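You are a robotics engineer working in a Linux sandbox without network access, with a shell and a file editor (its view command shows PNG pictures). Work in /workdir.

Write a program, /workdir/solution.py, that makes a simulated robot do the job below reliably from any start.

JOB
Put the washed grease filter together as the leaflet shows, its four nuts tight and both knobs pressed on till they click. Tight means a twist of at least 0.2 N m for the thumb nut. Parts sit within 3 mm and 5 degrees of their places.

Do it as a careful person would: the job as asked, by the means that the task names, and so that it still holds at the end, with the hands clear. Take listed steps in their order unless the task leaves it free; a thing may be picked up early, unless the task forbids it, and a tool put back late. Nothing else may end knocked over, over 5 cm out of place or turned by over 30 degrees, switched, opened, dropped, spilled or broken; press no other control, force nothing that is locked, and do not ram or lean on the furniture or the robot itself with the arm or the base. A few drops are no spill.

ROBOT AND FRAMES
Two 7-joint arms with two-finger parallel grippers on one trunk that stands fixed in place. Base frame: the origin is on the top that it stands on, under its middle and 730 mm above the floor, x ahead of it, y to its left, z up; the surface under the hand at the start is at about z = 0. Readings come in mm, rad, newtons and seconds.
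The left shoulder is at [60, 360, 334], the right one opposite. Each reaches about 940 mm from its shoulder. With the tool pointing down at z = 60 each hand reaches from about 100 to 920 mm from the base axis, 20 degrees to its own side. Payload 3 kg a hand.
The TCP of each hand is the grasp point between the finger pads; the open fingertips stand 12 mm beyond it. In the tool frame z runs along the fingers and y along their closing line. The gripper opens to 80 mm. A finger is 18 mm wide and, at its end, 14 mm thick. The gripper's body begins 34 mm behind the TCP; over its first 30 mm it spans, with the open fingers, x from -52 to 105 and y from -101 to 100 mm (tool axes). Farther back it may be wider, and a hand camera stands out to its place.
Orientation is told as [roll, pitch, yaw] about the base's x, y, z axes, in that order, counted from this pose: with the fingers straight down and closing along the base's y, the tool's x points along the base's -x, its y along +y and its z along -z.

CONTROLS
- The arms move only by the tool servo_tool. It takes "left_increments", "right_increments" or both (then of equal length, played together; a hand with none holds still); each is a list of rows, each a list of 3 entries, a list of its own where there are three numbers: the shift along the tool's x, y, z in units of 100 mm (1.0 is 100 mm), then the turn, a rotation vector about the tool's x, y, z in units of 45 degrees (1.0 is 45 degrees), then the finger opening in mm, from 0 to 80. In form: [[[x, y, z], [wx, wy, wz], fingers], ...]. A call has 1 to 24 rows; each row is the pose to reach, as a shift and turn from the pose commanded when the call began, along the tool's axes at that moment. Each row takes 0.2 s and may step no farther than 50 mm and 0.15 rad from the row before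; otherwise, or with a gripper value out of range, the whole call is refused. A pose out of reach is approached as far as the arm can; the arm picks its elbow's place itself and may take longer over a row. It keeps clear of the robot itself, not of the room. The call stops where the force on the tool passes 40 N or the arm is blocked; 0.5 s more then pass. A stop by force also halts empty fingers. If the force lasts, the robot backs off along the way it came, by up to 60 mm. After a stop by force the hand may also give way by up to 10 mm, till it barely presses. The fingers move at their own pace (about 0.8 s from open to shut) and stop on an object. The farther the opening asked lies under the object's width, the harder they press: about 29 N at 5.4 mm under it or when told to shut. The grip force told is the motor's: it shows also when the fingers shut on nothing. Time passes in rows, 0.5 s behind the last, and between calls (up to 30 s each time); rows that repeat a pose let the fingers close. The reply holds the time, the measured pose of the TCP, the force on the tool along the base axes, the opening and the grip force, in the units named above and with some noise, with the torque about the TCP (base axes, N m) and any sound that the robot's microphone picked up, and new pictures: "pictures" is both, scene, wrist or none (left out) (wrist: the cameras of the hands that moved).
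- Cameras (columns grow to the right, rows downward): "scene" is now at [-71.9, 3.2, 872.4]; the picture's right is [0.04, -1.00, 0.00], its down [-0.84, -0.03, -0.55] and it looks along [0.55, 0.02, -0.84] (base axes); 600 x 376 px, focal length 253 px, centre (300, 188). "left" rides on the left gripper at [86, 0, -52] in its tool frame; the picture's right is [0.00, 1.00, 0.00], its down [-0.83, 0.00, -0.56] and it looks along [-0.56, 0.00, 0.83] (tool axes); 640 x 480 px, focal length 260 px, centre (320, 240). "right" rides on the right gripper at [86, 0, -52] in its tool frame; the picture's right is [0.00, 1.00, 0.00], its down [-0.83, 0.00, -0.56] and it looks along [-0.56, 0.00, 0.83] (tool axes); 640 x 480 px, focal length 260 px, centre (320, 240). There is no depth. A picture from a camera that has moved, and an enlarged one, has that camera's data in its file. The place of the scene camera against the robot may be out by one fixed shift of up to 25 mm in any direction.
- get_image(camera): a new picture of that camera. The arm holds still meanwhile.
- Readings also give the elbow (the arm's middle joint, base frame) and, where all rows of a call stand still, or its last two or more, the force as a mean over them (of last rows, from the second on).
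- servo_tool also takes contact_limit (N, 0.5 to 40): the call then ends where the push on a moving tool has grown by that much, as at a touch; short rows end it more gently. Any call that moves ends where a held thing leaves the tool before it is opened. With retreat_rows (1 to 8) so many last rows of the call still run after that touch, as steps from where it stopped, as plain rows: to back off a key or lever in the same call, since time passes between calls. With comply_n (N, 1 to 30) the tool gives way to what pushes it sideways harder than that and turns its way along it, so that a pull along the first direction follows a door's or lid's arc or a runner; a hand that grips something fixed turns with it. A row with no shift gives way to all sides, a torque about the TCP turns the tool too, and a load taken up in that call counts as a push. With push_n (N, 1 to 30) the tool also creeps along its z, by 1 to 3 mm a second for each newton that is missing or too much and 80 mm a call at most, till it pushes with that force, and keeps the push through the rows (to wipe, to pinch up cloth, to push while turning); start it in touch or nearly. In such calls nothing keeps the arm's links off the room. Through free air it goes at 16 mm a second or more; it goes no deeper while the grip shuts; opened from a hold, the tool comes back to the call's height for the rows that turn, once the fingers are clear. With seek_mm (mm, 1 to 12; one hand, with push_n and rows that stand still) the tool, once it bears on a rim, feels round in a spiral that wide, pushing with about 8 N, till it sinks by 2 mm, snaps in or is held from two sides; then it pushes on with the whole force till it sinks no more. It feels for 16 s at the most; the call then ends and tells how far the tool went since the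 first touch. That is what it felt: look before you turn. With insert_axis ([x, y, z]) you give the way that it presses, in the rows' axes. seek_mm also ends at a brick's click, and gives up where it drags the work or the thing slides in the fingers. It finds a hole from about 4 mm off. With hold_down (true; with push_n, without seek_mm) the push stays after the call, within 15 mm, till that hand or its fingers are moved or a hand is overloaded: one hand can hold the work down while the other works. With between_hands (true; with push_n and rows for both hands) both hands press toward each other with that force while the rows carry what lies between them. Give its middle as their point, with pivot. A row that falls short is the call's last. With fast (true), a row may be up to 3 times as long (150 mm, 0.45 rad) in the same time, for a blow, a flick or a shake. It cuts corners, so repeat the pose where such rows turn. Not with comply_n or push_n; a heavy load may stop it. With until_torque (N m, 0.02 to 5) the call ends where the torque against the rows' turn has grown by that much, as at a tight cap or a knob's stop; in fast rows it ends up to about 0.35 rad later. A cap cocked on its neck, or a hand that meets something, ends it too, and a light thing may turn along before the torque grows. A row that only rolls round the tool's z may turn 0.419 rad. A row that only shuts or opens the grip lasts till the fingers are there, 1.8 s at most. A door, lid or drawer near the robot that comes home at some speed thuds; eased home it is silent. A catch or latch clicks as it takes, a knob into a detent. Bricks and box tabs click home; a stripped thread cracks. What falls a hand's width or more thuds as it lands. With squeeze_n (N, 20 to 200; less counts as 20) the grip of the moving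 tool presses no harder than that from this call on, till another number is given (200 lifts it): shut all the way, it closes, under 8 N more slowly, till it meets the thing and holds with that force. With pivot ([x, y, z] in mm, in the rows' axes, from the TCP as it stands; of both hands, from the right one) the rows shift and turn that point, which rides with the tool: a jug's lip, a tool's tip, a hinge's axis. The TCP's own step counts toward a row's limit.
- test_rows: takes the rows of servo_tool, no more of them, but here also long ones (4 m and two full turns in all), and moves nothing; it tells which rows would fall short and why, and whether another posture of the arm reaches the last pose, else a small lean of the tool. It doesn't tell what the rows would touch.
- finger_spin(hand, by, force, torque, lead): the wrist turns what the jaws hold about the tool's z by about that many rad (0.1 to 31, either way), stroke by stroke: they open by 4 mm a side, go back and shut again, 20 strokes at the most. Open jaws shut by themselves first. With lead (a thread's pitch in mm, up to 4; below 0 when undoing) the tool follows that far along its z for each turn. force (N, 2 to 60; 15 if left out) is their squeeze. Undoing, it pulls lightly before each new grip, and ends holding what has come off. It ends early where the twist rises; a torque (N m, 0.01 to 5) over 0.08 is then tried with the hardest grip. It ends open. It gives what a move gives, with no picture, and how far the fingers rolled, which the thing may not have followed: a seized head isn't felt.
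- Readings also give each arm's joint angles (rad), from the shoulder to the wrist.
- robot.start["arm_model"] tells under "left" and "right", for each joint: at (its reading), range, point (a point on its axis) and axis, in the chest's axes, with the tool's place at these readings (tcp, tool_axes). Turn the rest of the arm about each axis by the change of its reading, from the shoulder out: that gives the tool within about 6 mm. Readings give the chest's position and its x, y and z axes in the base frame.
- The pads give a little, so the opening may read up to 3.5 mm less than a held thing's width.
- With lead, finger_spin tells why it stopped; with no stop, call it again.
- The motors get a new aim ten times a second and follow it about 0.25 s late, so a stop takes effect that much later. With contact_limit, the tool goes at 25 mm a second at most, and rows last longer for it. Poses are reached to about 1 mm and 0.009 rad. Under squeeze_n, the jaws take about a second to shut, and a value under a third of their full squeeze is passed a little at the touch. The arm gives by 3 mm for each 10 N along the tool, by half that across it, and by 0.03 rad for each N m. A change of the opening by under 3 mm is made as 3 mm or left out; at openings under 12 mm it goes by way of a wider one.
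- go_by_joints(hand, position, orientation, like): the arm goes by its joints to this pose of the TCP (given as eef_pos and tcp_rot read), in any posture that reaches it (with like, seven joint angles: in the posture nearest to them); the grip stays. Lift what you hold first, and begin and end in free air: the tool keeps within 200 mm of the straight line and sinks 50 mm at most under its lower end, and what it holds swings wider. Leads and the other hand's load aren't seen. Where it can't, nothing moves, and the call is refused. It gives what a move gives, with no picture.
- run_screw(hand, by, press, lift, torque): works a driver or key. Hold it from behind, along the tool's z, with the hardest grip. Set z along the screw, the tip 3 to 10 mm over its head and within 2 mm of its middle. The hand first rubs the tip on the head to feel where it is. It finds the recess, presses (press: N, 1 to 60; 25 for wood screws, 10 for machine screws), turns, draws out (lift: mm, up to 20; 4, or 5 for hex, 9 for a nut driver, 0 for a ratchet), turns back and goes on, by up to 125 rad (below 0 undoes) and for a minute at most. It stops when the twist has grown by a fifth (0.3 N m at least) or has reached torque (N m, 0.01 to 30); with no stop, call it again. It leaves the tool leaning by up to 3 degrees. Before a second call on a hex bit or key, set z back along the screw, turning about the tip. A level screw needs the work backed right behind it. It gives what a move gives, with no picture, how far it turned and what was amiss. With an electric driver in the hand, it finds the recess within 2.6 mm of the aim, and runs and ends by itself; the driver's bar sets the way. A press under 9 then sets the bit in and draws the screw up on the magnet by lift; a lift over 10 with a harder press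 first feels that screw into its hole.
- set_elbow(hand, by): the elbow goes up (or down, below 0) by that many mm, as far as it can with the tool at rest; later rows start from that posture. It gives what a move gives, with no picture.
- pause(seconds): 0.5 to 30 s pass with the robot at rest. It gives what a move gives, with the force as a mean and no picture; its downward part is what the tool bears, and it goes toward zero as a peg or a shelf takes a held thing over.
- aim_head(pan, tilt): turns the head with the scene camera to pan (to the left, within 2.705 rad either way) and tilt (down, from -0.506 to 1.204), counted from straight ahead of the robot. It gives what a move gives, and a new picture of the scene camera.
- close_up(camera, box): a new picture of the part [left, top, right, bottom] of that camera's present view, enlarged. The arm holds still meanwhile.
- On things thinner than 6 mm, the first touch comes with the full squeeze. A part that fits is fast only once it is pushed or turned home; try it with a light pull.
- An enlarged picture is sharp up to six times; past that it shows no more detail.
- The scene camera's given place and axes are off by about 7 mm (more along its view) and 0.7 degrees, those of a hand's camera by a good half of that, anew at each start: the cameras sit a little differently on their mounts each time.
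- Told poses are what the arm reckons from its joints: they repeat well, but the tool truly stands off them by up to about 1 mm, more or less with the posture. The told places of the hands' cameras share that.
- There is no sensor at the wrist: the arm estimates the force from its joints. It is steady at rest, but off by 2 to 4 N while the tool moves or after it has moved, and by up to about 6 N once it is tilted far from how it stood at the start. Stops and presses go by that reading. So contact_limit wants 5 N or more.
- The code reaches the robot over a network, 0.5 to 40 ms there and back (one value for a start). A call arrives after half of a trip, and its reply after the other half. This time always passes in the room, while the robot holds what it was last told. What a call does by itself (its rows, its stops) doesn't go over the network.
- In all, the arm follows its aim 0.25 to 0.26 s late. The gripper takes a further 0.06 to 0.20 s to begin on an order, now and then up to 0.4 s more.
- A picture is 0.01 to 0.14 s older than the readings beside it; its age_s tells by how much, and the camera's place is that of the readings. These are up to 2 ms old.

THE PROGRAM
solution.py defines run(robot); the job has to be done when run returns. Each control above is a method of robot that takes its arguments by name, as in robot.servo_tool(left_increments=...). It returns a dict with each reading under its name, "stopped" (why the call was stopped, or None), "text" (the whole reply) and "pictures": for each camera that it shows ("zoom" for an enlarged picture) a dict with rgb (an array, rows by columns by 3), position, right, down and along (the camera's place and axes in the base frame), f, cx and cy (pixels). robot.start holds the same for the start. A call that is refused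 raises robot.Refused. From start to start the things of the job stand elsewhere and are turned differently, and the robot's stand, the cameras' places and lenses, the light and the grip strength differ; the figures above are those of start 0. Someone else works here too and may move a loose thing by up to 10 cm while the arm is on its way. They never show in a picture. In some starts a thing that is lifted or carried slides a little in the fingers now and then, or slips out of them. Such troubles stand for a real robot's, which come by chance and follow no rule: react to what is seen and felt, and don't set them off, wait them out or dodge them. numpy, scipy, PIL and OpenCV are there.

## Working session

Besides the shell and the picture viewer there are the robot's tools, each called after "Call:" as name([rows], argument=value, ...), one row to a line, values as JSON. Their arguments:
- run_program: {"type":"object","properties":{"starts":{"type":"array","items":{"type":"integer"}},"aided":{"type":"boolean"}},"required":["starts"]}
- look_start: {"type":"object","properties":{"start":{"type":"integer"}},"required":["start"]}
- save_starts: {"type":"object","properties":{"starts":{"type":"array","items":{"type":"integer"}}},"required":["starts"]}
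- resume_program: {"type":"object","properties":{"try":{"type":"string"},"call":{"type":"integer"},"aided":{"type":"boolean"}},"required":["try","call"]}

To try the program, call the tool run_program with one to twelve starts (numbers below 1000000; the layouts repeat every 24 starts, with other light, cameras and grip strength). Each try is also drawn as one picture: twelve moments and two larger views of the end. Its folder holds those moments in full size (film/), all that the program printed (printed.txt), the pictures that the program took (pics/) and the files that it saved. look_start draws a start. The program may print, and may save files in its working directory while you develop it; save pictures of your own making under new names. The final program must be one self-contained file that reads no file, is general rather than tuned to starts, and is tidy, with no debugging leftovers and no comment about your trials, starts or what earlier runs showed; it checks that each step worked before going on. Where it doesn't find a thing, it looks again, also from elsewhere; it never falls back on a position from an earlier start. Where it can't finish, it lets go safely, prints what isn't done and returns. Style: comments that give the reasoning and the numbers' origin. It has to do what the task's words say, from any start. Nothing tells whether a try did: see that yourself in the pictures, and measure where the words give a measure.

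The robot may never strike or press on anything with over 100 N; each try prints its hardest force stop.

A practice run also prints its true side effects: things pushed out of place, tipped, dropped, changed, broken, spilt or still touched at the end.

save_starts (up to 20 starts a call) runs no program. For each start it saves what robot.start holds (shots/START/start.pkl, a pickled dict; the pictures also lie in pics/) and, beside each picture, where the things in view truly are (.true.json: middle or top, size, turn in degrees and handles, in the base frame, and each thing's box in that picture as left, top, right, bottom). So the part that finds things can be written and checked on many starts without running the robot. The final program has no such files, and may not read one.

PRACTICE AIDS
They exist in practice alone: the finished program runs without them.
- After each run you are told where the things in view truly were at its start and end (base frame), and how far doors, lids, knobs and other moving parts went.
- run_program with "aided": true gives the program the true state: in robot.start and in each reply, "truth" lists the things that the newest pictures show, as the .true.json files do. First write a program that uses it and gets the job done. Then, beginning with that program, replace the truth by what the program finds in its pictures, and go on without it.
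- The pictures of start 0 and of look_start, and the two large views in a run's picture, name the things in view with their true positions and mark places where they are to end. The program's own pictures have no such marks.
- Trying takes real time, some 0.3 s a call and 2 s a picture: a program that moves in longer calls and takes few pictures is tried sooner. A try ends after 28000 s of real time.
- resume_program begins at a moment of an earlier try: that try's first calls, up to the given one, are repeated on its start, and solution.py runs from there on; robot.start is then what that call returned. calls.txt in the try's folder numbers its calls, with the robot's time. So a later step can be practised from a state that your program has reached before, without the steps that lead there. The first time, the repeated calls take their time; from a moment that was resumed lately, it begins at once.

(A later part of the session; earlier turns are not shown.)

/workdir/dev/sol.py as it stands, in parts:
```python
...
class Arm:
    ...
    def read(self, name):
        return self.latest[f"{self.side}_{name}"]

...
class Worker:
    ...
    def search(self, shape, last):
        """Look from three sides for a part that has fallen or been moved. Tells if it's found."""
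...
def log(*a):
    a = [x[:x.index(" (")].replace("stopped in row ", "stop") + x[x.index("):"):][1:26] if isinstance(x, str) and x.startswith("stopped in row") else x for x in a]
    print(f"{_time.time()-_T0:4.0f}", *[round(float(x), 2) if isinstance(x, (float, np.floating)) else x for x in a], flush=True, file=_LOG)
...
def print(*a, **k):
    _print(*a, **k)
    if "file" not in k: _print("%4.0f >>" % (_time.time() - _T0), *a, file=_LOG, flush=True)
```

```bash
cd /workdir; sed -n 1,330p src/70_job.py
```

```text
# ------------------------------------------------------------------- moving about and looking

CLEAR_HEIGHT = MAT_TOP + BAR_TOP + 24 + 8      # 8 mm over the knobs of the finished filter
TOUCH = 7.0                                    # N; the force reading wanders by up to 4
BRUSH = 12.0                                   # N; more than a part meets that only rubs


def corners(shape, place):
    low, high = shape.points.min(axis=0), shape.points.max(axis=0)
    return apply(place, [(x, y, z) for x in (low[0], high[0]) for y in (low[1], high[1])
                         for z in (low[2], high[2])])


def unhindered(reply):
    if reply["stopped"]:
        raise Miss(reply["stopped"])


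class Worker:
    """Both arms at the bench: gets them about, and keeps what is known up to date."""

    def __init__(self, robot):
        latest = dict(robot.start)
        self.right, self.left = self.arms = [Arm(robot, side, latest) for side in ("right", "left")]
        self.bench = Bench()
        self.refuted = []          # things that looked like parts from afar, but not close up
        self.missing = None        # the shape of a part that has gone astray, and its last pose

    def other(self, arm):
        return self.left if arm is self.right else self.right

    def raised(self, arm, tool):
        """The pose, higher if need be, so that hand and load pass over everything."""
        lowest = min(apply(place, shape.points)[:, 2].min() for shape, place in arm.bodies(tool))
        return shift(z=max(0, CLEAR_HEIGHT - lowest)) @ tool

    def rise(self, arm):
        """Up over everything. Where that leads outward, the first 30 mm still go straight."""
        top = self.raised(arm, arm.aim)
        if arm.eased(top) is not top and top[2, 3] > arm.aim[2, 3] + 30:
            unhindered(arm.move_by(30 * Z))
        if not np.allclose(arm.eased(top), arm.aim, atol=0.01):
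            unhindered(arm.fly(arm.eased(top)))

    def route(self, arm, start, end):
        """Stations from one pose to another: straight, or round the leaflet."""
        leaflet = self.bench.leaflet
        if leaflet is None:
            return [end]

        def berth(stations):
            return min(separation(shape, place, LEAFLET, leaflet)
                       for a, b in zip([start] + stations, stations)
                       for tool in arm.path(a, b) for shape, place in arm.bodies(tool))

        routes = [[end]] + [[shift(max(0, leaflet[0, 3] + ahead - tool[0, 3])) @ tool
                             for tool in (start, end)] + [end] for ahead in (100, 160, 220)]
        return max(routes, key=lambda stations: min(berth(stations), 20))

    def cross(self, arm, target):
        """Up, across and down to a pose in free air. Tells whether the arm got there."""
        self.rise(arm)
        for station in self.route(arm, arm.aim, arm.eased(self.raised(arm, target))) + [target]:
            if not np.allclose(station, arm.aim, atol=0.01):
                unhindered(arm.fly(station))
        return arm.error(target) < 8

    def untwist(self, arm):
        """By its joints the tool may sink 50 mm and stray, so it first rises over the height
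        of the leaflet. A flipped wrist only gets there with the fingers pointing outward."""
        place, yaw = arm.shoulder + (560, 0, 10), heading(-arm.tool[:3, 0])
        ways = [tool_at(place)] + [shift(*place) @ turn(-lean * Y) @ tool_at((0, 0, 0), yaw)
                                   for lean in (0, 0.3, 0.6, 0.9)]
        self.cross(arm, next(filter(arm.reaches, ways), ways[-1]))
        if arm.tool[2, 3] > 2 * CLEAR_HEIGHT:
            arm.untwist(place)

    def go(self, arm, target):
        """Go to a pose in free air, in a better posture if need be."""
        if arm.twisted and not arm.load and length(target[:3, 3] - arm.aim[:3, 3]) > 100:
            self.untwist(arm)
        if not self.cross(arm, target):
            self.untwist(arm)
            if not self.cross(arm, target):
                raise Miss("a pose was out of reach")

    def travel(self, arm, target):
        """Go to a pose, or near it, after the other arm has made way."""
        other = self.other(arm)
        if length(other.aim[:3, 3] - target[:3, 3]) < 400 or other.aim[1, 3] * other.sign < 200:
            self.park(other)
        self.go(arm, arm.eased(target))

    def park(self, arm):
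        self.go(arm, tool_at((560, 620 * arm.sign, 300)))

    def overview(self, arm, x, y, z):
        """A wide view from a station. Pitched by 0.3 rad, the camera looks nearly straight
        down, and the open fingers stay at the picture's edge."""
        arm.opening = 80.0
        self.travel(arm, tool_at((x, y, z), 0, 0.3))
        view = arm.look_wide()
        if not arm.calibrated:
            mount = find_mount(View(view.picture), arm.gap)
            if mount is not None:
                arm.mount, arm.calibrated, view.mount = mount, True, mount
        return view

    def survey(self):
        """Find frame, mat, leaflet and parts. As a rule one view from each side shows all."""
        views = []
        for arm, x, y in ((self.right, 500, -330), (self.left, 500, 230), (self.right, 450, -50),
                          (self.left, 600, 50), (self.right, 400, -250), (self.left, 400, 300)):
            views.append(self.overview(arm, x, y, 410))
            if len(views) > 1 and self.note_furnishings(views):
                break
        else:
            raise Miss("frame, mat or leaflet wasn't found")
        self.bench.loose = [part for part in self.bench.loose if part.fallen and part.misses < 3]
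        for view in views:
            self.note_parts(view)

    def note_furnishings(self, views):
        bench = self.bench
        frames = list(filter(None, (find_frame(view, bench) for view in views)))
        if not frames:
            return False
        bench.frame = self.fit_frame(views, max(frames, key=lambda fit: fit.score).place).place
        if bench.mat is None:
            mat = find_mat(views, bench.frame)
            bench.mat = mat and mat.place
        if bench.mat is not None:
            nearest = sorted(views, key=lambda view: abs(view.eye[1] - bench.frame[1, 3]))
            leaflet = find_leaflet(nearest, bench.mat)
            bench.leaflet = leaflet.place if leaflet else bench.leaflet
        return bench.leaflet is not None

    def fit_frame(self, views, guess, others=()):
        """The frame stands level on the mat; only the arm's own errors make it seem not to."""
        level = shift(*guess[:2, 3], MAT_TOP) @ turn(heading(guess[:3, 0]) * Z)
        return Fit(FRAME, level, views, (3, 2, 1.2, 0.8, 0.6), (4, 4, 1, 0.004, 0.004, 0.02),
                   self.bench.seated(level) + list(others))

    def note_parts(self, view):
        bench = self.bench
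        screens = [(FRAME_BLOCK, bench.frame), (LEAFLET, bench.leaflet)] + bench.seated(bench.frame)
        for found in find_parts(view, bench.mat, screens):
            rivals = [part for part in bench.loose if overlap(found, part)]
            found.merit /= 1 + sum(part.shape is found.shape and overlap(found, part)
                                   for part in self.refuted)
            if all(found.merit > part.merit for part in rivals):
                bench.loose = [part for part in bench.loose if part not in rivals] + [found]
        # More of a kind than there are seats for can't be: the least sure ones are mistakes.
        bench.loose.sort(key=lambda part: -part.merit)
        bench.loose = [part for i, part in enumerate(bench.loose)
                       if sum(better.shape is part.shape for better in bench.loose[:i])
                       < bench.wanted(part.shape)]
        log("parts", " ".join("%s%.1f(%d %d)" % (p.shape.name[0], p.merit, *p.middle[:2]) for p in bench.loose))

    def search(self, shape, last):
        """Look from three sides for a part that has fallen or been moved. Tells if it's found."""
        point = apply(last, shape.middle)
        x, y = np.clip(point[0], 450, 660), point[1]
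        arm, views = self.left if y > 0 else self.right, []
        arm.opening = 80.0
        for dx, dy in ((-30, 70), (70, 0), (-30, -70)):
            self.travel(arm, tool_at((x + dx, y + dy, 260), 0, 0.3))
            views.append(arm.look(np.array([[*point[:2], RIM]]), 120 + shape.size[0] / 2))
        fit = find_fallen(views, shape, last, self.bench.things() + [(MAT, self.bench.mat)])
        dump("search", views=views, shape=shape, point=last, things=self.bench.things() + [(MAT, self.bench.mat)])
        for view in views: keep(view, [(shape, fit.place)] if fit else [])
        if fit:
            self.bench.loose = [part for part in self.bench.loose
                                if part.merit > 0.45 or not overlap(fit, part)]
            self.bench.loose.append(Part(shape, fit.place, 1.0, fallen=True))
        return bool(fit)

    def find(self, seat):
        """The part to take for a seat: first one that may lie in the way, else the nearest.
        If none is surely known, look from more stations."""
        bench = self.bench
        goal = (bench.frame @ seat.place)[:3, 3]
        # Over the mat: both halves, the middle, the far edge, both ends, the near edge.
        stations = [apply(bench.mat, (x, y, 0)) for x, y in (
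            (0, -300), (0, 300), (60, 0), (130, -250), (130, 250), (0, -520), (0, 520),
            (-130, -300), (-130, 300))]
        nooks = ([bench.mat @ shift(y=y) for y in (-480, 480, -240, 240)]
                 + [bench.frame @ shift(x) for x in (-80, 80)])
        while True:
            best = max((part for part in bench.loose if part.shape is seat.shape), default=None,
                       key=lambda part: min(part.merit, 0.5) + 0.5 * part.fallen
                       - length(part.middle - goal) / 5e3 - 0.1 * part.misses)
            if best and (best.merit > 0.35 or not nooks):
                return best
            if stations:
                x, y, _ = stations.pop(0)
                self.note_parts(self.overview(self.left if y > 0 else self.right, x, y, 320))
            elif nooks:
                self.search(seat.shape, nooks.pop())
            else:
                raise Lost(f"no {seat.shape.name} can be found")

    def inspect(self, arm, part, roughly):
        """Fit a loose part anew in a close view. If it isn't there, it is struck off."""
        bench, shape = self.bench, part.shape
        view = arm.look(corners(shape, part.place), 25 if roughly else 12)
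        guesses = [part.place]
        if roughly and not part.fallen:
            guesses = [shift(x, y) @ way for way in ways_to_lie(shape, part.place, bench.mat)
                       for x in (-6, 0, 6) for y in (-6, 0, 6)]
        fit = best_fit(shape, guesses, [view], (3, 2, 1.5) if roughly else (1.5,), (1.2, 0.8, 0.6),
                       others=bench.things(part), **resting(shape, part.place))
        log("inspect", shape.name, round(fit.support, 2), show(fit.place), "was", show(part.place))
        keep(view, [(shape, fit.place)])
        if fit.support < (0.35 if part.fallen else 0.5):
            bench.loose.remove(part)
            self.refuted.append(part)
            self.missing = shape, part.place
            raise Miss(f"a {shape.name} doesn't lie as it was thought to")
        part.place, part.merit = fit.place, max(part.merit, fit.support)
        if shape is BAR:
            part.place = along_bar(fit.place, [view], bench.things(part))
        if shape in ROUND and abs(fit.place[2, 2]) > 0.99:      # the fit's tilt is just noise
            part.place = turned_about(fit.place, fit.middle,
                                      swing(fit.place[:3, 2], np.sign(fit.place[2, 2]) * Z))

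    def inspect_load(self, arm, view=None):
        """Fit the held part anew. The pads leave it free to slide and turn in their plane."""
        shape, tool = arm.load.shape, arm.tool
        if not arm.holds:
            raise Miss(f"the {shape.name} has left the fingers")
        if shape in ROUND or view is None:
            view = arm.look(corners(shape, tool @ arm.held), 8)
        options = dict(slack=(6, 1, 1.5, 0.02, 0.1, 0.02), axes=tool[:3, :3])
        fit = best_fit(shape, [tool @ shift(x, 0, z) @ arm.held for x in (0, -4, 4) for z in (0, 4)],
                       [view], (2.5, 1.5), (1, 0.7, 0.5), **options)
        if fit.support < 0.55:
            slid = [tool @ shift(x, 0, z) @ turn(pitch * Y) @ arm.held for x in range(-15, 16, 5)
                    for z in (-4, 0, 4, 8) for pitch in (0, -0.15, 0.15, -0.4, 0.4)]
            fit = best_fit(shape, [fit.place] + slid, [view], (3, 2, 1.5), (1, 0.7, 0.5), **options)
        if shape is BAR:
            fit.place = along_bar(fit.place, [arm.look(apply(fit.place, [PIN_TOP * Z, BAR_THICKNESS * Z]), 14)])
        log("load", round(fit.support, 2), show(inverse(tool) @ fit.place @ inverse(arm.held)), "in hand", show(inverse(tool) @ fit.place @ DOWN)[:16], "gap", arm.gap)
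        keep(view, [(shape, fit.place)])
        if fit.support < 0.3:
            raise Miss(f"the {shape.name} doesn't show in the fingers")
        arm.held = inverse(tool) @ fit.place

    def inspect_frame(self, arm):
        """Fit the frame, and the load if there is one, in the same view."""
        view = arm.look_all()
        if arm.load:
            self.inspect_load(arm, view)
        fit = self.fit_frame([view], self.bench.frame, arm.bodies(arm.tool)[1:])
        log("frame", round(fit.support, 2), len(fit.points), show(inverse(self.bench.frame) @ fit.place), "q3", arm.read("joint angles")[2], "sag", round(arm.elbow(arm.wrist(arm.tool))[2] - arm.read("elbow")[2]))
        keep(view, [(FRAME, fit.place)])
        if fit.support < 0.35:
            raise Miss("the frame isn't where it was")
        self.bench.frame = fit.place
        return view


# ------------------------------------------------------------------------------------ job

THREAD_PITCH = 1.0
TWIST = 0.3                        # N m: the 0.2 asked for, and what the reading may be off
FIRM = 30.0                        # N: what the stiffest push fits take


class Job(Worker):
    def work(self):
        for seat in self.bench.seats:
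            rounds = 0
            while not seat.filled:
                rounds += 1
                if rounds > 12:    # a nut on its head takes three; the rest is for mishaps
                    raise Lost(f"a {seat.shape.name} doesn't get to its place")
                try:
                    if self.bench.leaflet is None:
                        self.survey()
                    self.fill(seat)
                except Miss as miss:
                    print(f"Trying again: {miss}.")
                    self.recover(seat)

    def fill(self, seat):
        part = self.find(seat)
        arm, direct = self.pick(part, seat)
        if part.fallen or not direct:
            self.lift(arm)
        if not direct:
            if part.shape not in ROUND and arm.held[2, 2] > -0.7:
                arm = self.hand_over(arm)
            self.lay_aside(arm)
            self.park(arm)         # or the robot would say that the other arm can't get there
            return
        way = best_seating(self.bench, arm, seat, arm.grasp)[1]
        {SHORT: self.lay_baffle, LONG: self.lay_baffle, BAR: self.put_over, NUT: self.screw_nut,
         KNOB: self.press_knob}[seat.shape](arm, seat, way)
        self.confirm(arm, seat, way)

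    def recover(self, seat):
        """Empty the hands. Look for what has gone astray, or else at everything afresh. A part
        that is still unaccounted for may lie in the frame, in the way of the next."""
        bench = self.bench
        for _ in range(2):
            try:
                for arm in self.arms:
                    self.free_hand(arm)
                if not (self.missing and self.search(*self.missing)):
                    self.survey()
                self.missing = None
                if sum(part.shape is seat.shape for part in bench.loose) < bench.wanted(seat.shape):
                    self.search(seat.shape, bench.frame @ seat.place)
                return
            except Miss as miss:
                print(f"While starting over: {miss}.")

    def free_hand(self, arm):
        arm.aim = arm.tool
        try:
            if arm.holds:
                self.lift(arm)
                self.lay_aside(arm)
        finally:
            if arm.holds:          # no better place was found, so set it down where it is
                self.lower(arm, -arm.tool[2, 3] * Z)
            if arm.load:
                self.let_go(arm)
```

```bash
cd /workdir; sed -n 331,640p src/70_job.py; cat dev/debug.py; cat dev/r10.py dev/n.py
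```

```text
    def lower(self, arm, vector):
        """Move gently, till a touch at the latest. Tells how much of the way was left."""
        goal = arm.tool[:3, 3] + vector
        arm.move_by(vector, 2.0, contact_limit=TOUCH)
        return float((goal - arm.tool[:3, 3]) @ unit(vector))

    def let_go(self, arm):
        """Open the fingers. The part counts as astray till it is seen again."""
        self.missing = arm.load.shape, arm.tool @ arm.held
        arm.grip(arm.grasp.release)
        arm.load = None

    # -- taking up and laying aside

    def pick(self, part, seat):
        """Take a part up. Gives the arm, and whether it can go straight to the seat."""
        bench = self.bench
        part.misses += 1
        try:
            arm, grip, _ = plan_pick(bench, self.arms, part, seat)
            above = shift(z=95) @ part.place @ grip.tool
        except Miss:               # a close look may yet show a way
            arm = min(self.arms, key=lambda arm: abs(length(part.middle - arm.shoulder) - 550))
            above = tool_at(part.middle + (40, 0, 170), 0, 0.3)
        arm.opening = 60.0
        self.travel(arm, above)
        self.inspect(arm, part, roughly=True)
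        arm, grip, direct = plan_pick(bench, self.arms, part, seat)
        log("pick", arm.side, direct, show(grip.tool @ DOWN), grip.opening)
        tool = part.place @ grip.tool
        if arm.error(shift(z=45) @ tool) > 70:
            self.travel(arm, shift(z=80) @ tool)
        arm.opening = grip.opening
        unhindered(arm.move(tool @ shift(z=-45)))
        before = part.middle
        self.inspect(arm, part, roughly=False)
        # A round part's turn about its own axis is of no account.
        tool = shift(*part.middle - before) @ tool if part.shape in ROUND else part.place @ grip.tool
        unhindered(arm.move(tool @ shift(z=-24)))
        arm.settle(tool @ shift(z=-24))
        if self.lower(arm, 24 * tool[:3, 2]) > 4:
            raise Miss(f"the fingers met something on their way to a {part.shape.name}")
        arm.grip(0, squeeze_n=200)
        log("shut", arm.gap, arm.read("grasp_force"), show(inverse(tool) @ arm.tool))
        arm.load, arm.grasp = part, grip
        arm.held = grip.squared if arm.gap < grip.width + 1 else inverse(grip.tool)
        bench.loose.remove(part)
        if not arm.holds:
            raise Miss(f"the fingers didn't close on the {part.shape.name}")
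        return arm, direct

    def lift(self, arm):
        """Up with a load that may be caught on something. It then turns in the pads and hangs
        lower, so it is measured before it goes sideways."""
        self.rise(arm)
        try:
            self.inspect_load(arm)
        except Miss:
            if not arm.holds:
                raise

    def hand_over(self, giver):
        """Turn a baffle or bar the right way up. Gives the arm that holds it in the end."""
        taker = self.other(giver)
        self.park(taker)
        offer, grip = plan_handover(self.bench, giver, taker)
        self.go(giver, offer)
        self.inspect_load(giver)
        tool = giver.tool @ giver.held @ grip.tool
        taker.opening = grip.opening
        self.go(taker, tool @ shift(z=-60))
        if self.lower(taker, 60 * tool[:3, 2]) < 4:
            taker.grip(0, squeeze_n=200)
        log("handover", show(offer @ DOWN), show(tool @ DOWN), show(inverse(tool) @ taker.tool), taker.gap, taker.read("wrist_force"), giver.read("joint angles"), taker.read("joint angles"))
        taker.load, taker.grasp, taker.held = giver.load, grip, grip.squared
        keeper, leaver = (taker, giver) if taker.holds else (giver, taker)
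        leaver.grip(60)
        leaver.load = None
        unhindered(leaver.move(leaver.aim @ shift(z=-80)))
        self.park(leaver)
        return keeper

    def lay_aside(self, arm):
        part = arm.load
        tool = plan_aside(self.bench, arm)
        log("aside", show(tool @ DOWN), "part", show(tool @ arm.held))
        self.travel(arm, shift(z=14) @ tool)
        arm.settle(shift(z=14) @ tool)
        self.lower(arm, -14 * Z)
        if not arm.holds:
            raise Miss(f"the {part.shape.name} has left the fingers")
        self.bench.loose.append(Part(part.shape, arm.tool @ arm.held, 1.0))
        arm.grip(arm.grasp.opening)
        arm.load = None

    # -- putting in

    def holding(self, arm, place):
        """The tool's pose that holds the load at a pose given in the frame's axes."""
        return self.bench.frame @ place @ inverse(arm.held)

    def astray(self, arm, way):
        """The load's pose in the axes of its seat."""
        return inverse(self.bench.frame @ way) @ arm.tool @ arm.held

    def line_up(self, arm, way, entry):
        """Go to where the load is about to meet the frame, and measure there once more."""
        if crowding(self.bench, arm, arm.grasp.release, self.holding(arm, way)) == np.inf:
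            raise Miss(f"the {arm.load.shape.name} has slid too far in the fingers")
        unhindered(arm.move(self.holding(arm, entry), 6.0, contact_limit=BRUSH))
        if arm.load.shape in (SHORT, LONG):
            self.inspect_frame(arm)
        else:                      # too little of the frame shows from here
            self.inspect_load(arm)
        if arm.error(self.holding(arm, entry)) > 3:
            unhindered(arm.move(self.holding(arm, entry)))
        arm.settle(self.holding(arm, entry))

    def lay_baffle(self, arm, seat, way):
        """A baffle has about a millimetre of play along its length, and the motors aim no finer
        than that. So the end under the camera goes in first, slanting and short of its wall;
        it slides up to the wall, and then the other end comes down."""
        toward, half = np.sign(arm.held[0, 0]), seat.shape.size[0] / 2
        inside = (UPPER_LEDGE if seat.shape is SHORT else RIM) - seat.place[2, 3] - 4

        def slanted(slant, short_by, height):
            return way @ turned_about(shift(-toward * short_by, 0, height),
                                      (toward * half, 0, height), turn(toward * slant * Y))

        entry = slanted(0.1, 1.5, seat.lead_in + 3)
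        stages = [slanted(0.1, 1.5, z) for z in np.linspace(seat.lead_in + 1, inside, 7)]
        stages += [slanted(0.1, -0.3, inside)] * 2
        stages += [slanted(0.1 * part, -0.3, inside * part) for part in np.linspace(1, 0, 7)[1:]]
        stages += [slanted(0, 0, -1)]
        self.travel(arm, self.raised(arm, self.holding(arm, entry)))
        self.inspect_frame(arm)
        for _ in range(3):
            self.line_up(arm, way, entry)
            offset = arm.aim @ inverse(self.holding(arm, entry))
            reply = arm.follow([offset @ self.holding(arm, stage) for stage in stages],
                               contact_limit=BRUSH)
            if reply["stopped"] and self.astray(arm, way)[2, 3] < 8:
                self.push(arm, 6, comply_n=3)          # it is in, but rubs on a wall
            self.inspect_frame(arm)
            log("seated", reply["stopped"], arm.read("wrist_force"), show(self.astray(arm, way)))
            # Caught on a ledge or tooth, an end would be 8 mm up at least.
            if apply(self.astray(arm, way), [half * X, -half * X])[:, 2].max() < 5.5:
                return
            unhindered(arm.move_by(20 * Z, 10.0))
        raise Miss(f"the {seat.shape.name} doesn't go in")

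    def push(self, arm, force, **options):
        reply = arm.call("servo_tool", **arm.rows([arm.aim] * 5), push_n=force, **options)
        arm.aim = arm.tool
        log("push", force, options, reply["stopped"], reply.get("heard"), reply.get(f"the {arm.side} tool went since the first touch"))
        return reply

    def put_over(self, arm, seat, way):
        """Lower a bar, nut or knob over its studs or pin till it bears. Gives its height."""
        ends = np.array([X, -X]) * STUD_X * (seat.shape is BAR)

        def is_over():
            return apply(self.astray(arm, way), ends)[:, 2].max() < seat.lead_in - 4.5

        if seat.shape in ROUND and length(self.astray(arm, way)[:2, 3]) < 4 and is_over():
            return self.astray(arm, way)[2, 3]         # it was let go there before
        entry = shift(z=seat.lead_in + 4) @ way
        for along in (0, 4, -4):   # the frame's ends show little, so it may be off lengthwise
            above = self.raised(arm, self.holding(arm, entry))
            if seat.shape is BAR:  # from here the camera sees the farther studs past the bar
                above = shift(*(self.bench.frame - above)[:2, 3] / 2, 25) @ above @ shift(-70)
            self.travel(arm, above)
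            self.inspect_frame(arm)
            self.travel(arm, self.raised(arm, self.holding(arm, entry)))
            self.line_up(arm, way, shift(along) @ entry)
            self.lower(arm, -(seat.lead_in + 5) * Z)
            log("lowered", arm.read("wrist_force"), show(self.astray(arm, way)))
            if not is_over():
                self.push(arm, 8, seek_mm=4 if seat.shape is BAR else 3)
            if seat.shape is BAR and self.astray(arm, way)[2, 3] > 3:
                self.push(arm, 10, comply_n=3)         # it rubs on the studs
                self.inspect_load(arm)                 # or has turned, with one end caught
            log("over", is_over(), show(self.astray(arm, way)))
            if is_over():
                return self.astray(arm, way)[2, 3]
            self.lift(arm)
        raise Miss(f"the {seat.shape.name} doesn't go on")

    def screw_nut(self, arm, seat, way):
        """The nut slips 10 mm over the stud, and then has some seven turns of thread to go."""
        height = self.put_over(arm, seat, way)
        # Pads that took the nut squarely tell its axis better than the camera does.
        axis = apply(arm.tool @ arm.held, NUT.size[2] * Z)
        if length(axis[:2] - arm.tool[:2, 3]) < 2.5:
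            axis[:2] = arm.tool[:2, 3]
        self.let_go(arm)
        unhindered(arm.move(tool_at(axis, heading(-arm.tool[:3, 0]))))
        self.tighten(arm, axis, height)

    def tighten(self, arm, axis, height):
        """Turn the nut down, stroke by stroke. The grip is light at first, so that it slips
        before it harms the thread. The nut is tight when the twist has stopped two firm strokes.
        Not every stroke on a tight nut ends so, since a weak grip slips at about that twist."""
        first, last = self.sweep(arm, axis - height * Z)
        lowest, opening = axis[2] - height + 0.5, NUT.size[0] + 8
        sunk, stops, arm.opening = 0.0, 0, opening
        for _ in range(int(14 * 2 * np.pi / (first - last))):       # twice the turns it takes
            firm = sunk > height - 3
            unhindered(arm.roll(axis, first, 0))
            arm.grip(0, squeeze_n=40 if firm else 20)
            if abs(arm.gap - NUT.size[0]) > 3.5:
                raise Miss("the thumb nut isn't between the fingers")
            sink = min(axis[2] - lowest, THREAD_PITCH * (first - last) / (2 * np.pi))
            reply = arm.roll(axis, last, sink, until_torque=TWIST)
            sunk += THREAD_PITCH * (first - arm.lean_and_twist(arm.tool)[1]) / (2 * np.pi)
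            # The arm gives by 0.15 mm for each newton sideways, which tells of an axis that is off.
            force = np.array(arm.read("wrist_force")) * (1, 1, 0)
            log("stroke", sunk, firm, arm.gap, arm.read("wrist_force"), arm.tool[:3, 3], reply["stopped"])
            axis = np.r_[axis[:2], max(arm.tool[2, 3], lowest)] + 0.12 * force * (length(force) > 5)
            arm.grip(opening, squeeze_n=200)
            stops += firm and "torque grew" in (reply["stopped"] or "")
            if stops == 2:
                break
        if not stops:
            raise Miss("the thumb nut doesn't come tight")

    def sweep(self, arm, place):
        """The longest run of twists in which the hand is free at a place: from and to."""
        twists = np.linspace(2.6, -2.6, 27)
        runs = [[]]
        for twist in twists:
            tool = tool_at(place, arm.mid_yaw(place) + twist)
            if separation(make_hand(40.0), tool, LEAFLET, self.bench.leaflet) > 6:
                runs[-1].append(twist)
            else:
                runs.append([])
        run = max(runs, key=len)
        if len(run) < 3:
            raise Miss("there is no room to turn the thumb nut")
        return run[0], run[-1]

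    def press_knob(self, arm, seat, way):
        """The knob slips over the pin till 1 mm is left, and snaps home under a firm push."""
        self.put_over(arm, seat, way)
        if self.push(arm, FIRM, comply_n=3).get("heard"):
            return
        # The pads may have slid along the knob. Shut fingertips on its top can't.
        self.let_go(arm)
        top = apply(self.bench.frame @ way, KNOB.size[2] * Z)
        unhindered(arm.move(tool_at(top + 20 * Z, heading(-arm.tool[:3, 0]))))
        arm.grip(0)
        self.lower(arm, -12 * Z)
        if not self.push(arm, FIRM).get("heard"):
            print("A knob was pressed on twice, but no click was heard.")

    def confirm(self, arm, seat, way):
        """Let go, and see that the part sits where it should. One view can't tell an end that
        is raised from one that is nearer, so there are two, 70 mm apart across the part, and
        more if those leave a doubt."""
        if arm.load:
            self.let_go(arm)
        unhindered(arm.move_by(50 * Z))
        views, above = [arm.look_all()], arm.aim
        inward = np.sign(apply(inverse(above), self.bench.frame[:3, 3])[1]) or 1
        for step in ((0, 70 * inward, -60), (-70, 0, -100), (0, -50 * inward, -80)):
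            self.travel(arm, above @ shift(*step))
            views.append(arm.look_all())
            if self.sits(seat.shape, way, views[-2:]):
                seat.filled, self.missing = True, None
                return
        raise Miss(f"the {seat.shape.name} doesn't sit in its place")

    def sits(self, shape, way, views):
        """Whether some views show a part at its seat. What the fits are off by is allowed for:
        a part that is caught on something is at least 8 mm too high, and a nut or knob at the
        right height can't be beside its stud or pin by less than 11 mm."""
        bench = self.bench
        frame = self.fit_frame(views, bench.frame, [(shape, bench.frame @ way)])
        if frame.support < 0.35:
            return False
        bench.frame = frame.place
        goal, ends = bench.frame @ way, shape.size[0] / 2 * np.array([X, -X])
        guesses = [shift(z=z) @ goal for z in (0, 4, 8, 16)]
        if shape in ROUND:
            guesses += [shift(x, y) @ goal for x in (-4, 0, 4) for y in (-4, 0, 4) if x or y]
        else:                      # either end may be caught
            guesses += [goal @ turned_about(np.eye(4), end, turn(np.sign(end[0]) * z / shape.size[0] * Y))
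                        for end in ends for z in (8, 16, 25)]
        fit = best_fit(shape, guesses, views, (2, 1.5), (1, 0.7, 0.5),
                       slack=(1.5, 1.5, 2, 0.02, 0.02, 0.02), others=bench.things())
        log("confirm", shape.name, round(fit.support, 2), show(inverse(goal) @ fit.place), "frame", frame.support)
        for view in views: keep(view, [(shape, fit.place)])
        off = np.abs(apply(inverse(goal) @ fit.place, ends) - ends)
        return fit.support > 0.35 and (off < ((7, 7, 4.5) if shape in ROUND else (4.5, 3, 4.5))).all()


def run(robot):
    job = Job(robot)
    try:
        job.work()
    except Lost as reason:
        print(f"Giving up: {reason}.")
    for arm in job.arms:
        try:
            job.free_hand(arm)
            job.park(arm)
        except Miss as miss:
            print(f"While clearing away: {miss}.")
    missing = [seat.shape.name for seat in job.bench.seats if not seat.filled]
    print("Not done: " + ", ".join(missing) + "." if missing else "The filter is together.")

import time as _time
np.set_printoptions(precision=2, suppress=True, linewidth=200)
_T0 = _time.time(); _N = [0]; _LOG = open("log.txt", "a")
def log(*a):
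    a = [x[:x.index(" (")].replace("stopped in row ", "stop") + x[x.index("):"):][1:26] if isinstance(x, str) and x.startswith("stopped in row") else x for x in a]
    print(f"{_time.time()-_T0:4.0f}", *[round(float(x), 2) if isinstance(x, (float, np.floating)) else x for x in a], flush=True, file=_LOG)
def show(p):
    return "(%.1f %.1f %.1f|%.1f %.1f %.1f)" % (*p[:3, 3], *np.degrees(turn_of(p)))
def keep(view, items):
    im = np.clip(255 * (view.rgb[:, :, ::-1] / 255) ** 0.75, 0, 255).astype(np.uint8).copy()
    for sh, pl in items:
        P, N, off, w = match_edges(sh, pl, view, 0.6)
        for u, q in zip(view.project(P)[0], w):
            cv2.circle(im, tuple(np.round(u * 16).astype(int).tolist()), 14, (0, 255, 0) if q > .4 else (0, 0, 255), -1, cv2.LINE_AA, 4)
    _N[0] += 1
    cv2.imwrite(f"k{_N[0]:03d}.jpg", im); print("k%d" % _N[0], end=" ", file=_LOG)
import pickle as _pickle
def dump(tag, views, shape, point, things):
    _pickle.dump(dict(views=[(dict(v.picture, rgb=np.asarray(v.rgb).astype(np.uint8)), v.mount) for v in views], shape=shape.name, point=point, things=[(s.name, p) for s, p in things]), open(f"{tag}{_N[0]:03d}.pkl", "wb"))
import builtins; _print = builtins.print
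def print(*a, **k):
    _print(*a, **k)
    if "file" not in k: _print("%4.0f >>" % (_time.time() - _T0), *a, file=_LOG, flush=True)
_run = run
def run(robot):
    global make_seats
    _ms = make_seats
    def make_seats():
        seats = _ms()
        for s in seats[:FILLED]: s.filled = True
        return seats
    plain, first = Job.survey, [1]
    def survey(self):
        plain(self)
        if first:
            first.clear(); self.search(self.bench.seats[FILLED].shape, shift(*POINT))
    Job.survey = survey
    plain_fill = Job.fill
    def fill(self, seat):
        if self.bench.seats[FILLED].filled: raise Lost("enough")
        plain_fill(self, seat)
    Job.fill = fill
    _run(robot)
_run2 = run
def run(robot):
    global FILLED, POINT
    FILLED, POINT = 12, (649, 115, 13)
    _run2(robot)
```

```bash
cd /workdir; sh dev/lg.sh 039 "no room" 12 3 2 200 2>/dev/null | head -60; cat dev/lg.sh; wc -l runs/039_start53/calls.txt; ls runs/039_start53 | head -20
```

```text
# usage: lg.sh run pattern before after
grep -n -m${5:-1} -B$3 -A$4 -E "$2" /workdir/runs/$1/log.txt | sed 's/stopped in row \([0-9]*\) ([a-z]* hand)/stop\1/; s/; the commanded pose.*//; s/ q3 .*//; s/np.float64//g' | cut -d- -f2- | cut -c1-${6:-190}
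823 runs/039_start53/calls.txt
calls.txt
film
film.png
k001.jpg
k002.jpg
k003.jpg
k004.jpg
k005.jpg
k006.jpg
k007.jpg
k008.jpg
k009.jpg
k010.jpg
k011.jpg
k012.jpg
k013.jpg
k014.jpg
k015.jpg
k016.jpg
k017.jpg
```

```bash
cd /workdir; sh dev/lg.sh 039_start53 "no room" 22 14 2 200; cat runs/039_start53/printed.txt | head -30; grep -n "" runs/039_start53/calls.txt | sed -n '690,823p' | cut -c1-90 | awk 'NR%3==0'
```

```text
k130 1479 shut 25.2 20.8 (0.1 0.1 -0.9|-0.1 -0.2 -0.1)
1481 load 0.83 (-0.4 -0.5 1.7|-0.0 0.3 0.0) in hand (-0.3 -0.5 16.2| gap 25.2
k131 1490 load 0.77 (-0.8 -0.0 0.5|-0.1 -1.9 -0.0) in hand (-1.6 -0.5 16.7| gap 25.2
k132 1490 frame 0.65 121 (-0.6 0.1 0.6|-0.0 -0.0 0.2)
k133 1497 load 0.78 (0.2 0.2 -0.2|-0.0 -0.0 -0.0) in hand (-1.4 -0.3 16.5| gap 25.2
k134 1505 lowered [0.5, 0.9, 0.6] (-0.3 -0.1 6.7|-0.2 0.3 0.1)
1505 over True (-0.3 -0.1 6.7|-0.2 0.3 0.1)
1523 stroke 0.83 False 24.8 [-3.9, 2.3, -0.7] [518.9 171.3  71.8] None
1540 stroke 1.66 False 24.8 [-2.2, -2.8, -1.5] [519.3 170.9  71.1] None
1560 stroke 2.49 False 24.8 [-1.6, -2.2, -0.7] [519.3 170.9  70.2] None
1577 stroke 3.31 False 24.8 [-2.8, -2.4, -0.1] [519.1 171.   69.1] None
1596 stroke 4.14 False 24.8 [-1.8, 1.3, -1.0] [518.5 171.6  68.6] None
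1619 stroke 4.97 True 24.8 [-2.4, -0.9, 0.2] [519.1 171.2  68. ] None
1641 stroke 5.8 True 24.8 [-3.5, -1.3, 0.0] [519.3 170.9  67.4] None
1656 stroke 6.11 True 24.8 [-0.6, 0.1, -0.7] [519.9 170.7  67.1] stop7: the torque grew by the 
1668 stroke 6.26 True 24.8 [-0.3, 0.0, -0.2] [519.1 170.9  67.2] stop4: the torque grew by the 
1676 confirm thumb nut 0.55 (1.0 0.3 -0.0|-0.7 0.4 -0.0) frame 0.86
k135 k136 1681 inspect thumb nut 0.68 (324.6 417.3 12.6|3.5 -89.8 3.5) was (323.4 418.5 12.4|4.2 -90.5 4.2)
k137 1682 pick left False (4.1 0.0 9.2|-0.0 114.8 0.0) 39.0
1684 inspect thumb nut 0.77 (324.6 417.1 12.9|3.9 -89.6 3.9) was (324.6 417.3 12.6|3.5 -89.8 3.5)
k138 1689 shut 24.8 20.8 (-0.2 0.1 -0.2|-0.4 -0.1 -0.0)
1693 load 0.78 (1.2 -0.5 -0.6|0.2 1.8 -0.4) in hand (-8.9 -0.4 -0.4| gap 24.8
210:k139 1696 >> Trying again: no room to lay a thumb nut down.
1702 load 0.78 (-0.2 -0.0 0.2|0.1 0.4 -0.3) in hand (-9.2 -0.4 -0.2| gap 24.8
212:k140 1728 >> While starting over: no room to lay a thumb nut down.
1744 fallen [(0.59, 145, 145, True, '(313 416 13)', 'roll 159'), (0.59, 144, 144, True, '(313 416 13)', 'roll -179'), (0.59, 144, 144, True, '(313 416 13)', 'roll -179'), (0.59, 144, 144, True, '(313 
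k141 k142 k143 1752 inspect thumb nut 0.67 (323.6 416.2 13.1|3.3 -90.2 2.7) was (323.5 416.6 12.9|4.2 -90.9 3.5)
k144 1752 pick left False (3.7 0.0 9.2|-0.4 115.3 0.2) 39.0
1754 inspect thumb nut 0.74 (323.7 416.3 13.4|3.9 -89.7 3.3) was (323.6 416.2 13.1|3.3 -90.2 2.7)
k145 1760 shut 24.8 20.7 (-0.4 0.1 -0.8|0.1 0.1 0.2)
1764 load 0.78 (1.1 -0.5 0.5|0.2 2.3 -0.5) in hand (-8.8 -0.4 0.3|- gap 24.8
k146 1767 >> Trying again: no room to lay a thumb nut down.
1774 load 0.78 (-0.0 -0.0 -0.2|0.2 0.1 -0.5) in hand (-8.9 -0.4 0.1|- gap 24.8
k147 1801 >> While starting over: no room to lay a thumb nut down.
1817 fallen [(0.56, 132, 132, True, '(313 415 13)', 'roll 179'), (0.56, 132, 132, True, '(313 415 13)', 'roll -180'), (0.56, 132, 132, True, '(313 415 13)', 'roll 167'), (0.56, 131, 131, True, '(313 4
k148 k149 k150 1826 inspect thumb nut 0.68 (323.3 415.4 12.9|3.0 -90.2 2.9) was (323.0 416.2 12.8|3.5 -90.9 3.4)
k151 1826 pick left False (3.8 0.0 9.2|-0.0 115.2 0.0) 39.0
1828 inspect thumb nut 0.72 (323.3 415.4 13.3|3.2 -90.0 3.1) was (323.3 415.4 12.9|3.0 -90.2 2.9)
k152 1833 shut 24.8 20.7 (0.2 -0.6 0.3|0.0 0.1 0.2)
Trying again: stopped in row 8 (left hand): the held thing left the tool; the commanded pose is now the measured one.
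Trying again: a thumb nut doesn't lie as it was thought to.
Trying again: no room to lay a thumb nut down.
While starting over: no room to lay a thumb nut down.
Trying again: no room to lay a thumb nut down.
While starting over: no room to lay a thumb nut down.
Trying again: no room to lay a thumb nut down.
While starting over: no room to lay a thumb nut down.
Trying again: no room to lay a thumb nut down.
While starting over: no room to lay a thumb nut down.
Trying again: no room to lay a thumb nut down.
While starting over: no room to lay a thumb nut down.
Trying again: no room to lay a thumb nut down.
While starting over: no room to lay a thumb nut down.
Trying again: no room to lay a thumb nut down.
While starting over: no room to lay a thumb nut down.
Trying again: no room to lay a thumb nut down.
While starting over: no room to lay a thumb nut down.
Trying again: no room to lay a thumb nut down.
While starting over: no room to lay a thumb nut down.
Trying again: no room to lay a thumb nut down.
While starting over: no room to lay a thumb nut down.
Trying again: no room to lay a thumb nut down.
While starting over: no room to lay a thumb nut down.
Trying again: no room to lay a thumb nut down.
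While starting over: no room to lay a thumb nut down.
Giving up: a thumb nut doesn't get to its place.
Not done: thumb nut, knob, knob.
692:692 1052.7 s close_up
695:695 1065.0 s servo_tool
698:698 1071.9 s servo_tool
701:701 1075.1 s servo_tool
704:704 1076.5 s close_up
707:707 1085.0 s close_up
710:710 1086.0 s close_up
713:713 1090.8 s servo_tool
716:716 1095.4 s close_up
719:719 1109.3 s servo_tool
722:722 1112.1 s close_up
725:725 1114.8 s servo_tool
728:728 1122.7 s servo_tool
731:731 1124.3 s servo_tool
734:734 1125.8 s servo_tool
737:737 1131.2 s servo_tool
740:740 1142.6 s servo_tool
743:743 1149.2 s servo_tool
746:746 1152.6 s servo_tool
749:749 1154.0 s close_up
752:752 1162.1 s close_up
755:755 1163.2 s close_up
758:758 1165.4 s servo_tool
761:761 1171.0 s servo_tool
764:764 1182.7 s servo_tool
767:767 1189.9 s servo_tool
770:770 1193.9 s servo_tool
773:773 1196.7 s servo_tool
776:776 1204.9 s servo_tool
779:779 1206.1 s servo_tool
782:782 1207.6 s servo_tool
785:785 1211.9 s servo_tool
788:788 1214.0 s close_up
791:791 1230.2 s servo_tool
794:794 1234.0 s servo_tool
797:797 1235.3 s close_up
800:800 1243.0 s test_rows
803:803 1244.8 s test_rows
806:806 1246.4 s servo_tool
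809:809 1252.0 s servo_tool
812:812 1264.0 s servo_tool
815:815 1271.2 s servo_tool
818:818 1274.2 s servo_tool
821:821 1275.6 s close_up
```

```bash
cd /workdir; for d in runs/039_start*; do python3 - $d <<'E'
import sys,re
L=open(sys.argv[1]+'/log.txt').read().split('\n')
out=[];cur=[]
for l in L:
    if 'lowered' in l: cur.append('L'+re.search(r'\(([^|]*)\|',l).group(1).replace(' ',','))
    if ' push 8' in l: cur.append('SEEK')
    if ' push 10' in l: cur.append('rub')
    m=re.search(r'confirm (\w+ ?\w*)',l)
    if m:
        if 'baffle' not in m.group(1): out.append(m.group(1)[0]+':'+' '.join(cur))
        cur=[]
print(sys.argv[1][-2:],' | '.join(o for o in out if o[0]=='c' or 'SEEK' in o))
E
done
```

```text
48 c:L-0.7,-0.4,0.7 | c:L0.0,0.5,1.9 | t:L-0.2,0.1,14.8 SEEK | t:L-0.3,0.1,17.1 SEEK | t:L0.1,-0.2,16.8 SEEK | k:L0.1,-0.0,8.4 SEEK | k:L0.6,0.1,9.1 SEEK
49 c:L-0.3,0.0,2.0 | c:L-0.3,0.1,0.4 | t:L0.2,0.2,16.8 SEEK | t:L0.8,-0.7,16.5 SEEK | t:L0.7,0.2,16.9 SEEK | k:L-0.6,-1.3,8.7 SEEK | k:L0.6,0.6,7.3 SEEK
50 c:L0.7,-0.6,27.7 SEEK | c:L-0.9,0.4,0.8 | t:L-0.1,-0.5,19.7 SEEK | t:L-0.1,-0.0,16.5 SEEK | t:L-0.2,-0.2,17.1 SEEK | t:L-0.5,0.3,15.8 SEEK | k:L0.4,-0.9,9.1 SEEK | k:L1.1,0.2,8.4 SEEK
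51 c:L-0.9,-0.3,0.4 | c:L-0.8,-0.2,27.2 SEEK | t:L0.5,0.0,16.6 SEEK
52 c:L-0.5,0.2,3.6 rub | c:L-0.1,-0.5,27.3 SEEK | t:L0.7,0.4,12.9 SEEK | k:L0.6,0.2,8.4 SEEK
53 c:L-0.6,-0.8,0.8 | c:L0.4,-0.3,27.3 SEEK | t:L0.1,0.2,17.5 SEEK
54 c:L-0.3,-0.1,27.3 SEEK | c:L-0.2,-0.0,0.5 | t:L-0.0,0.7,15.8 SEEK | t:L0.1,0.3,16.7 SEEK | k:L-0.3,0.4,7.5 SEEK | k:L0.0,-0.2,9.1 SEEK
55 c:L-0.3,-0.0,28.1 SEEK | c:L0.0,-0.5,0.6 | t:L-1.2,-0.3,15.4 SEEK | t:L0.5,-0.1,17.5 SEEK | t:L-0.6,-0.5,17.0 SEEK L0.3,0.1,17.4 SEEK | k:L-0.3,-0.1,8.2 SEEK | k:L0.0,-0.5,8.5 SEEK
56 c:L-0.0,-0.2,0.4 | c:L0.2,-0.5,1.2 | t:L0.2,-0.3,16.1 SEEK | t:L0.5,-1.1,16.6 SEEK | k:L-0.2,0.2,7.9 SEEK
57 c:L-0.2,0.1,0.4 | c:L0.8,0.1,1.0 | t:L-0.0,-0.3,16.0 SEEK | t:L-0.5,0.1,17.5 SEEK | k:L-0.3,0.1,8.9 SEEK | k:L0.4,-0.8,8.3 SEEK
58 c:L0.6,-0.4,1.9 | c:L0.2,0.2,27.6 SEEK | t:L-0.3,-0.3,17.1 SEEK | t:L-0.2,-0.3,16.9 SEEK | t:L-0.1,-0.1,16.6 SEEK | t:L-0.7,-0.7,18.0 SEEK | k:L1.4,-0.3,7.6 SEEK | k:L-0.2,0.7,9.2 SEEK
59 c:L0.4,-0.4,27.8 SEEK | c:L0.2,0.5,1.4 | t:L-0.4,-0.8,16.7 SEEK | t:L0.1,0.2,18.5 SEEK | k:L0.2,0.8,7.7 SEEK
```

```bash
cd /workdir; cat runs/039_start*/log.txt | grep -oE " frame 0\.[0-9]+ [0-9]+ \(" | awk '{print int($2*10)/10}' | sort | uniq -c; grep -nE "frame 0\.[34]" runs/039_start*/log.txt | cut -c1-150 | sed 's/ q3.*//' | head -40; cat dev/t21.py dev/t9.py
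```

```text
      1 0.3
     11 0.4
     55 0.5
    139 0.6
    189 0.7
     84 0.8
runs/039_start48/log.txt:237:k144 2135 frame 0.48 57 (-1.0 -0.1 0.6|0.0 0.2 -0.5)
runs/039_start52/log.txt:133:k94  959 frame 0.41 265 (1.4 0.5 1.1|-0.1 0.1 0.5)
runs/039_start52/log.txt:135:k96  963 frame 0.45 165 (1.8 -0.2 1.3|0.0 -0.2 0.5)
runs/039_start52/log.txt:140:k100  977 frame 0.46 174 (-1.1 1.9 -0.1|-0.1 0.0 0.2)
runs/039_start52/log.txt:146:k104  996 frame 0.41 186 (-0.7 1.9 0.6|0.0 -0.0 0.1)
runs/039_start52/log.txt:176:k123 1258 frame 0.48 232 (-1.2 1.3 0.9|0.2 0.2 0.1)
runs/039_start52/log.txt:181:k127 1276 frame 0.47 253 (0.4 -0.3 0.4|0.0 -0.0 0.2)
runs/039_start52/log.txt:187:k131 1296 frame 0.48 249 (0.9 0.2 0.6|0.1 0.0 0.2)
runs/039_start55/log.txt:209:1762 confirm thumb nut 0.6 (3.4 -3.3 0.9|1.1 0.8 0.0) frame 0.45
runs/039_start55/log.txt:215:k142 1790 frame 0.37 136 (0.4 -1.1 0.6|-0.1 0.2 -0.4)
runs/039_start55/log.txt:229:1984 confirm thumb nut 0.64 (3.5 -4.1 -0.7|1.2 1.1 0.0) frame 0.48
runs/039_start56/log.txt:284:k173 2342 frame 0.42 72 (-1.8 1.6 -0.5|-0.0 -0.1 -0.0)
runs/039_start57/log.txt:272:k147 2140 frame 0.46 69 (-1.1 -0.3 0.3|0.0 -0.0 -0.5)
runs/039_start59/log.txt:296:k175 2731 frame 0.47 69 (-0.5 -0.4 -0.0|0.1 0.0 -0.4)
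from t9 import *
import re
@functools.lru_cache(None)
def thumbs(run):
    fs=sorted(glob.glob(f'/workdir/runs/{run}/pics/*_zoom.png'))
    return fs,np.array([cv2.resize(255*(cv2.imread(f)/255.)**.75,(64,48),interpolation=cv2.INTER_AREA) for f in fs])
def raw(run,k):
    fs,T=thumbs(run); t=cv2.resize(cv2.imread(f'/workdir/runs/{run}/k{k:03d}.jpg'),(64,48),interpolation=cv2.INTER_AREA)
    return fs[np.median(np.abs(T-t).reshape(len(T),-1),axis=1).argmin() if 0 else np.abs(T-t).reshape(len(T),-1).mean(axis=1).argmin()]
def unshow(s):
    a=[float(x) for x in s.replace('|',' ').split()]; return shift(*a[:3])@turn(np.radians(a[3:]))
if __name__=='__main__':
    out=[]
    for s in range(48,60):
        run=f'039_start{s}'; L=open(f'/workdir/runs/{run}/log.txt').read().split('\n'); M=mounts(run); side=None
        for i,l in enumerate(L):
            m=re.search(r'pick (left|right)',l)
            if m: side=m.group(1)
            m=re.search(r'inspect (thumb nut|knob) ([\d.]+) \((.*?)\) was \((.*?)\)',l)
            if m:
                k=int(re.match(r'k(\d+)',L[i+1]).group(1)); nxt=re.search(r'pick (left|right)',L[i+1])
                out.append(dict(run=run,k=k,name=m.group(1),support=float(m.group(2)),fit=unshow(m.group(3)),was=unshow(m.group(4)),rough=bool(nxt),mount=M[nxt.group(1) if nxt else side],file=raw(run,k)))
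    pickle.dump(out,open('rounds.pkl','wb')); print(len(out))
from util import *
import sys
def mounts(run):
    fs=sorted(glob.glob(f'/workdir/runs/{run}/pics/*_zoom.json'))
    k=[int(os.path.basename(f)[:3]) for f in fs[:8]]
    return {'right':find_mount(mosaic(run,k[0]),80),'left':find_mount(mosaic(run,k[4]),80)}
def pins(run):
    fs=sorted(glob.glob(f'/workdir/runs/{run}/pics/*_zoom.json'))
    out=[]
    for i,f in enumerate(fs):
        d=json.load(open(f))
        if 1050<d['f']<1250 and 100<d['position'][2]<200 and json.load(open(fs[i-1]))['f']<400 and np.allclose(d['position'],json.load(open(fs[i-1]))['position'],atol=0.6): out.append((fs[i-1][:-4]+'png',f[:-4]+'png'))
    return out
if __name__=='__main__':
    run=sys.argv[1]; M=mounts(run); print({k:v[:3,3] for k,v in M.items()})
    ims=[]
    for a,b in pins(run)[:2]:
        va,vb=[View(pic(f),M['left']) for f in (a,b)]
        tool=va.told@inverse(HAND_CAMERA)
        for v in (va,vb): v.screens=[(make_hand(23.8,False),tool)]
        held=inverse(tool_at((0,0,14.5),np.pi))
        fit=best_fit(BAR,[tool@shift(x,0,z)@held for x in (0,-4,4) for z in (0,4)],[va],(2.5,1.5),(1,.7,.5),slack=(6,1,1.5,.02,.1,.02),axes=tool[:3,:3])
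        pl=along_bar(fit.place,[vb]); print(show(inverse(tool)@fit.place@DOWN),show(inverse(tool)@pl@DOWN))
        im=np.clip(255*(vb.rgb[:,:,::-1]/255)**0.6,0,255).astype(np.uint8).copy()
        big=make_bar(); big.points=np.zeros((0,3)); big.tangents=np.zeros((0,3))
        for y in (-12,12):
            for z in (0,9): big.add_line((-40,y,z),(40,y,z),1.0)
        ims.append(draw(vb,[(BAR,pl),(big,pl)],im))
    cv2.imwrite('/workdir/v/a.png',np.hstack(ims))
```

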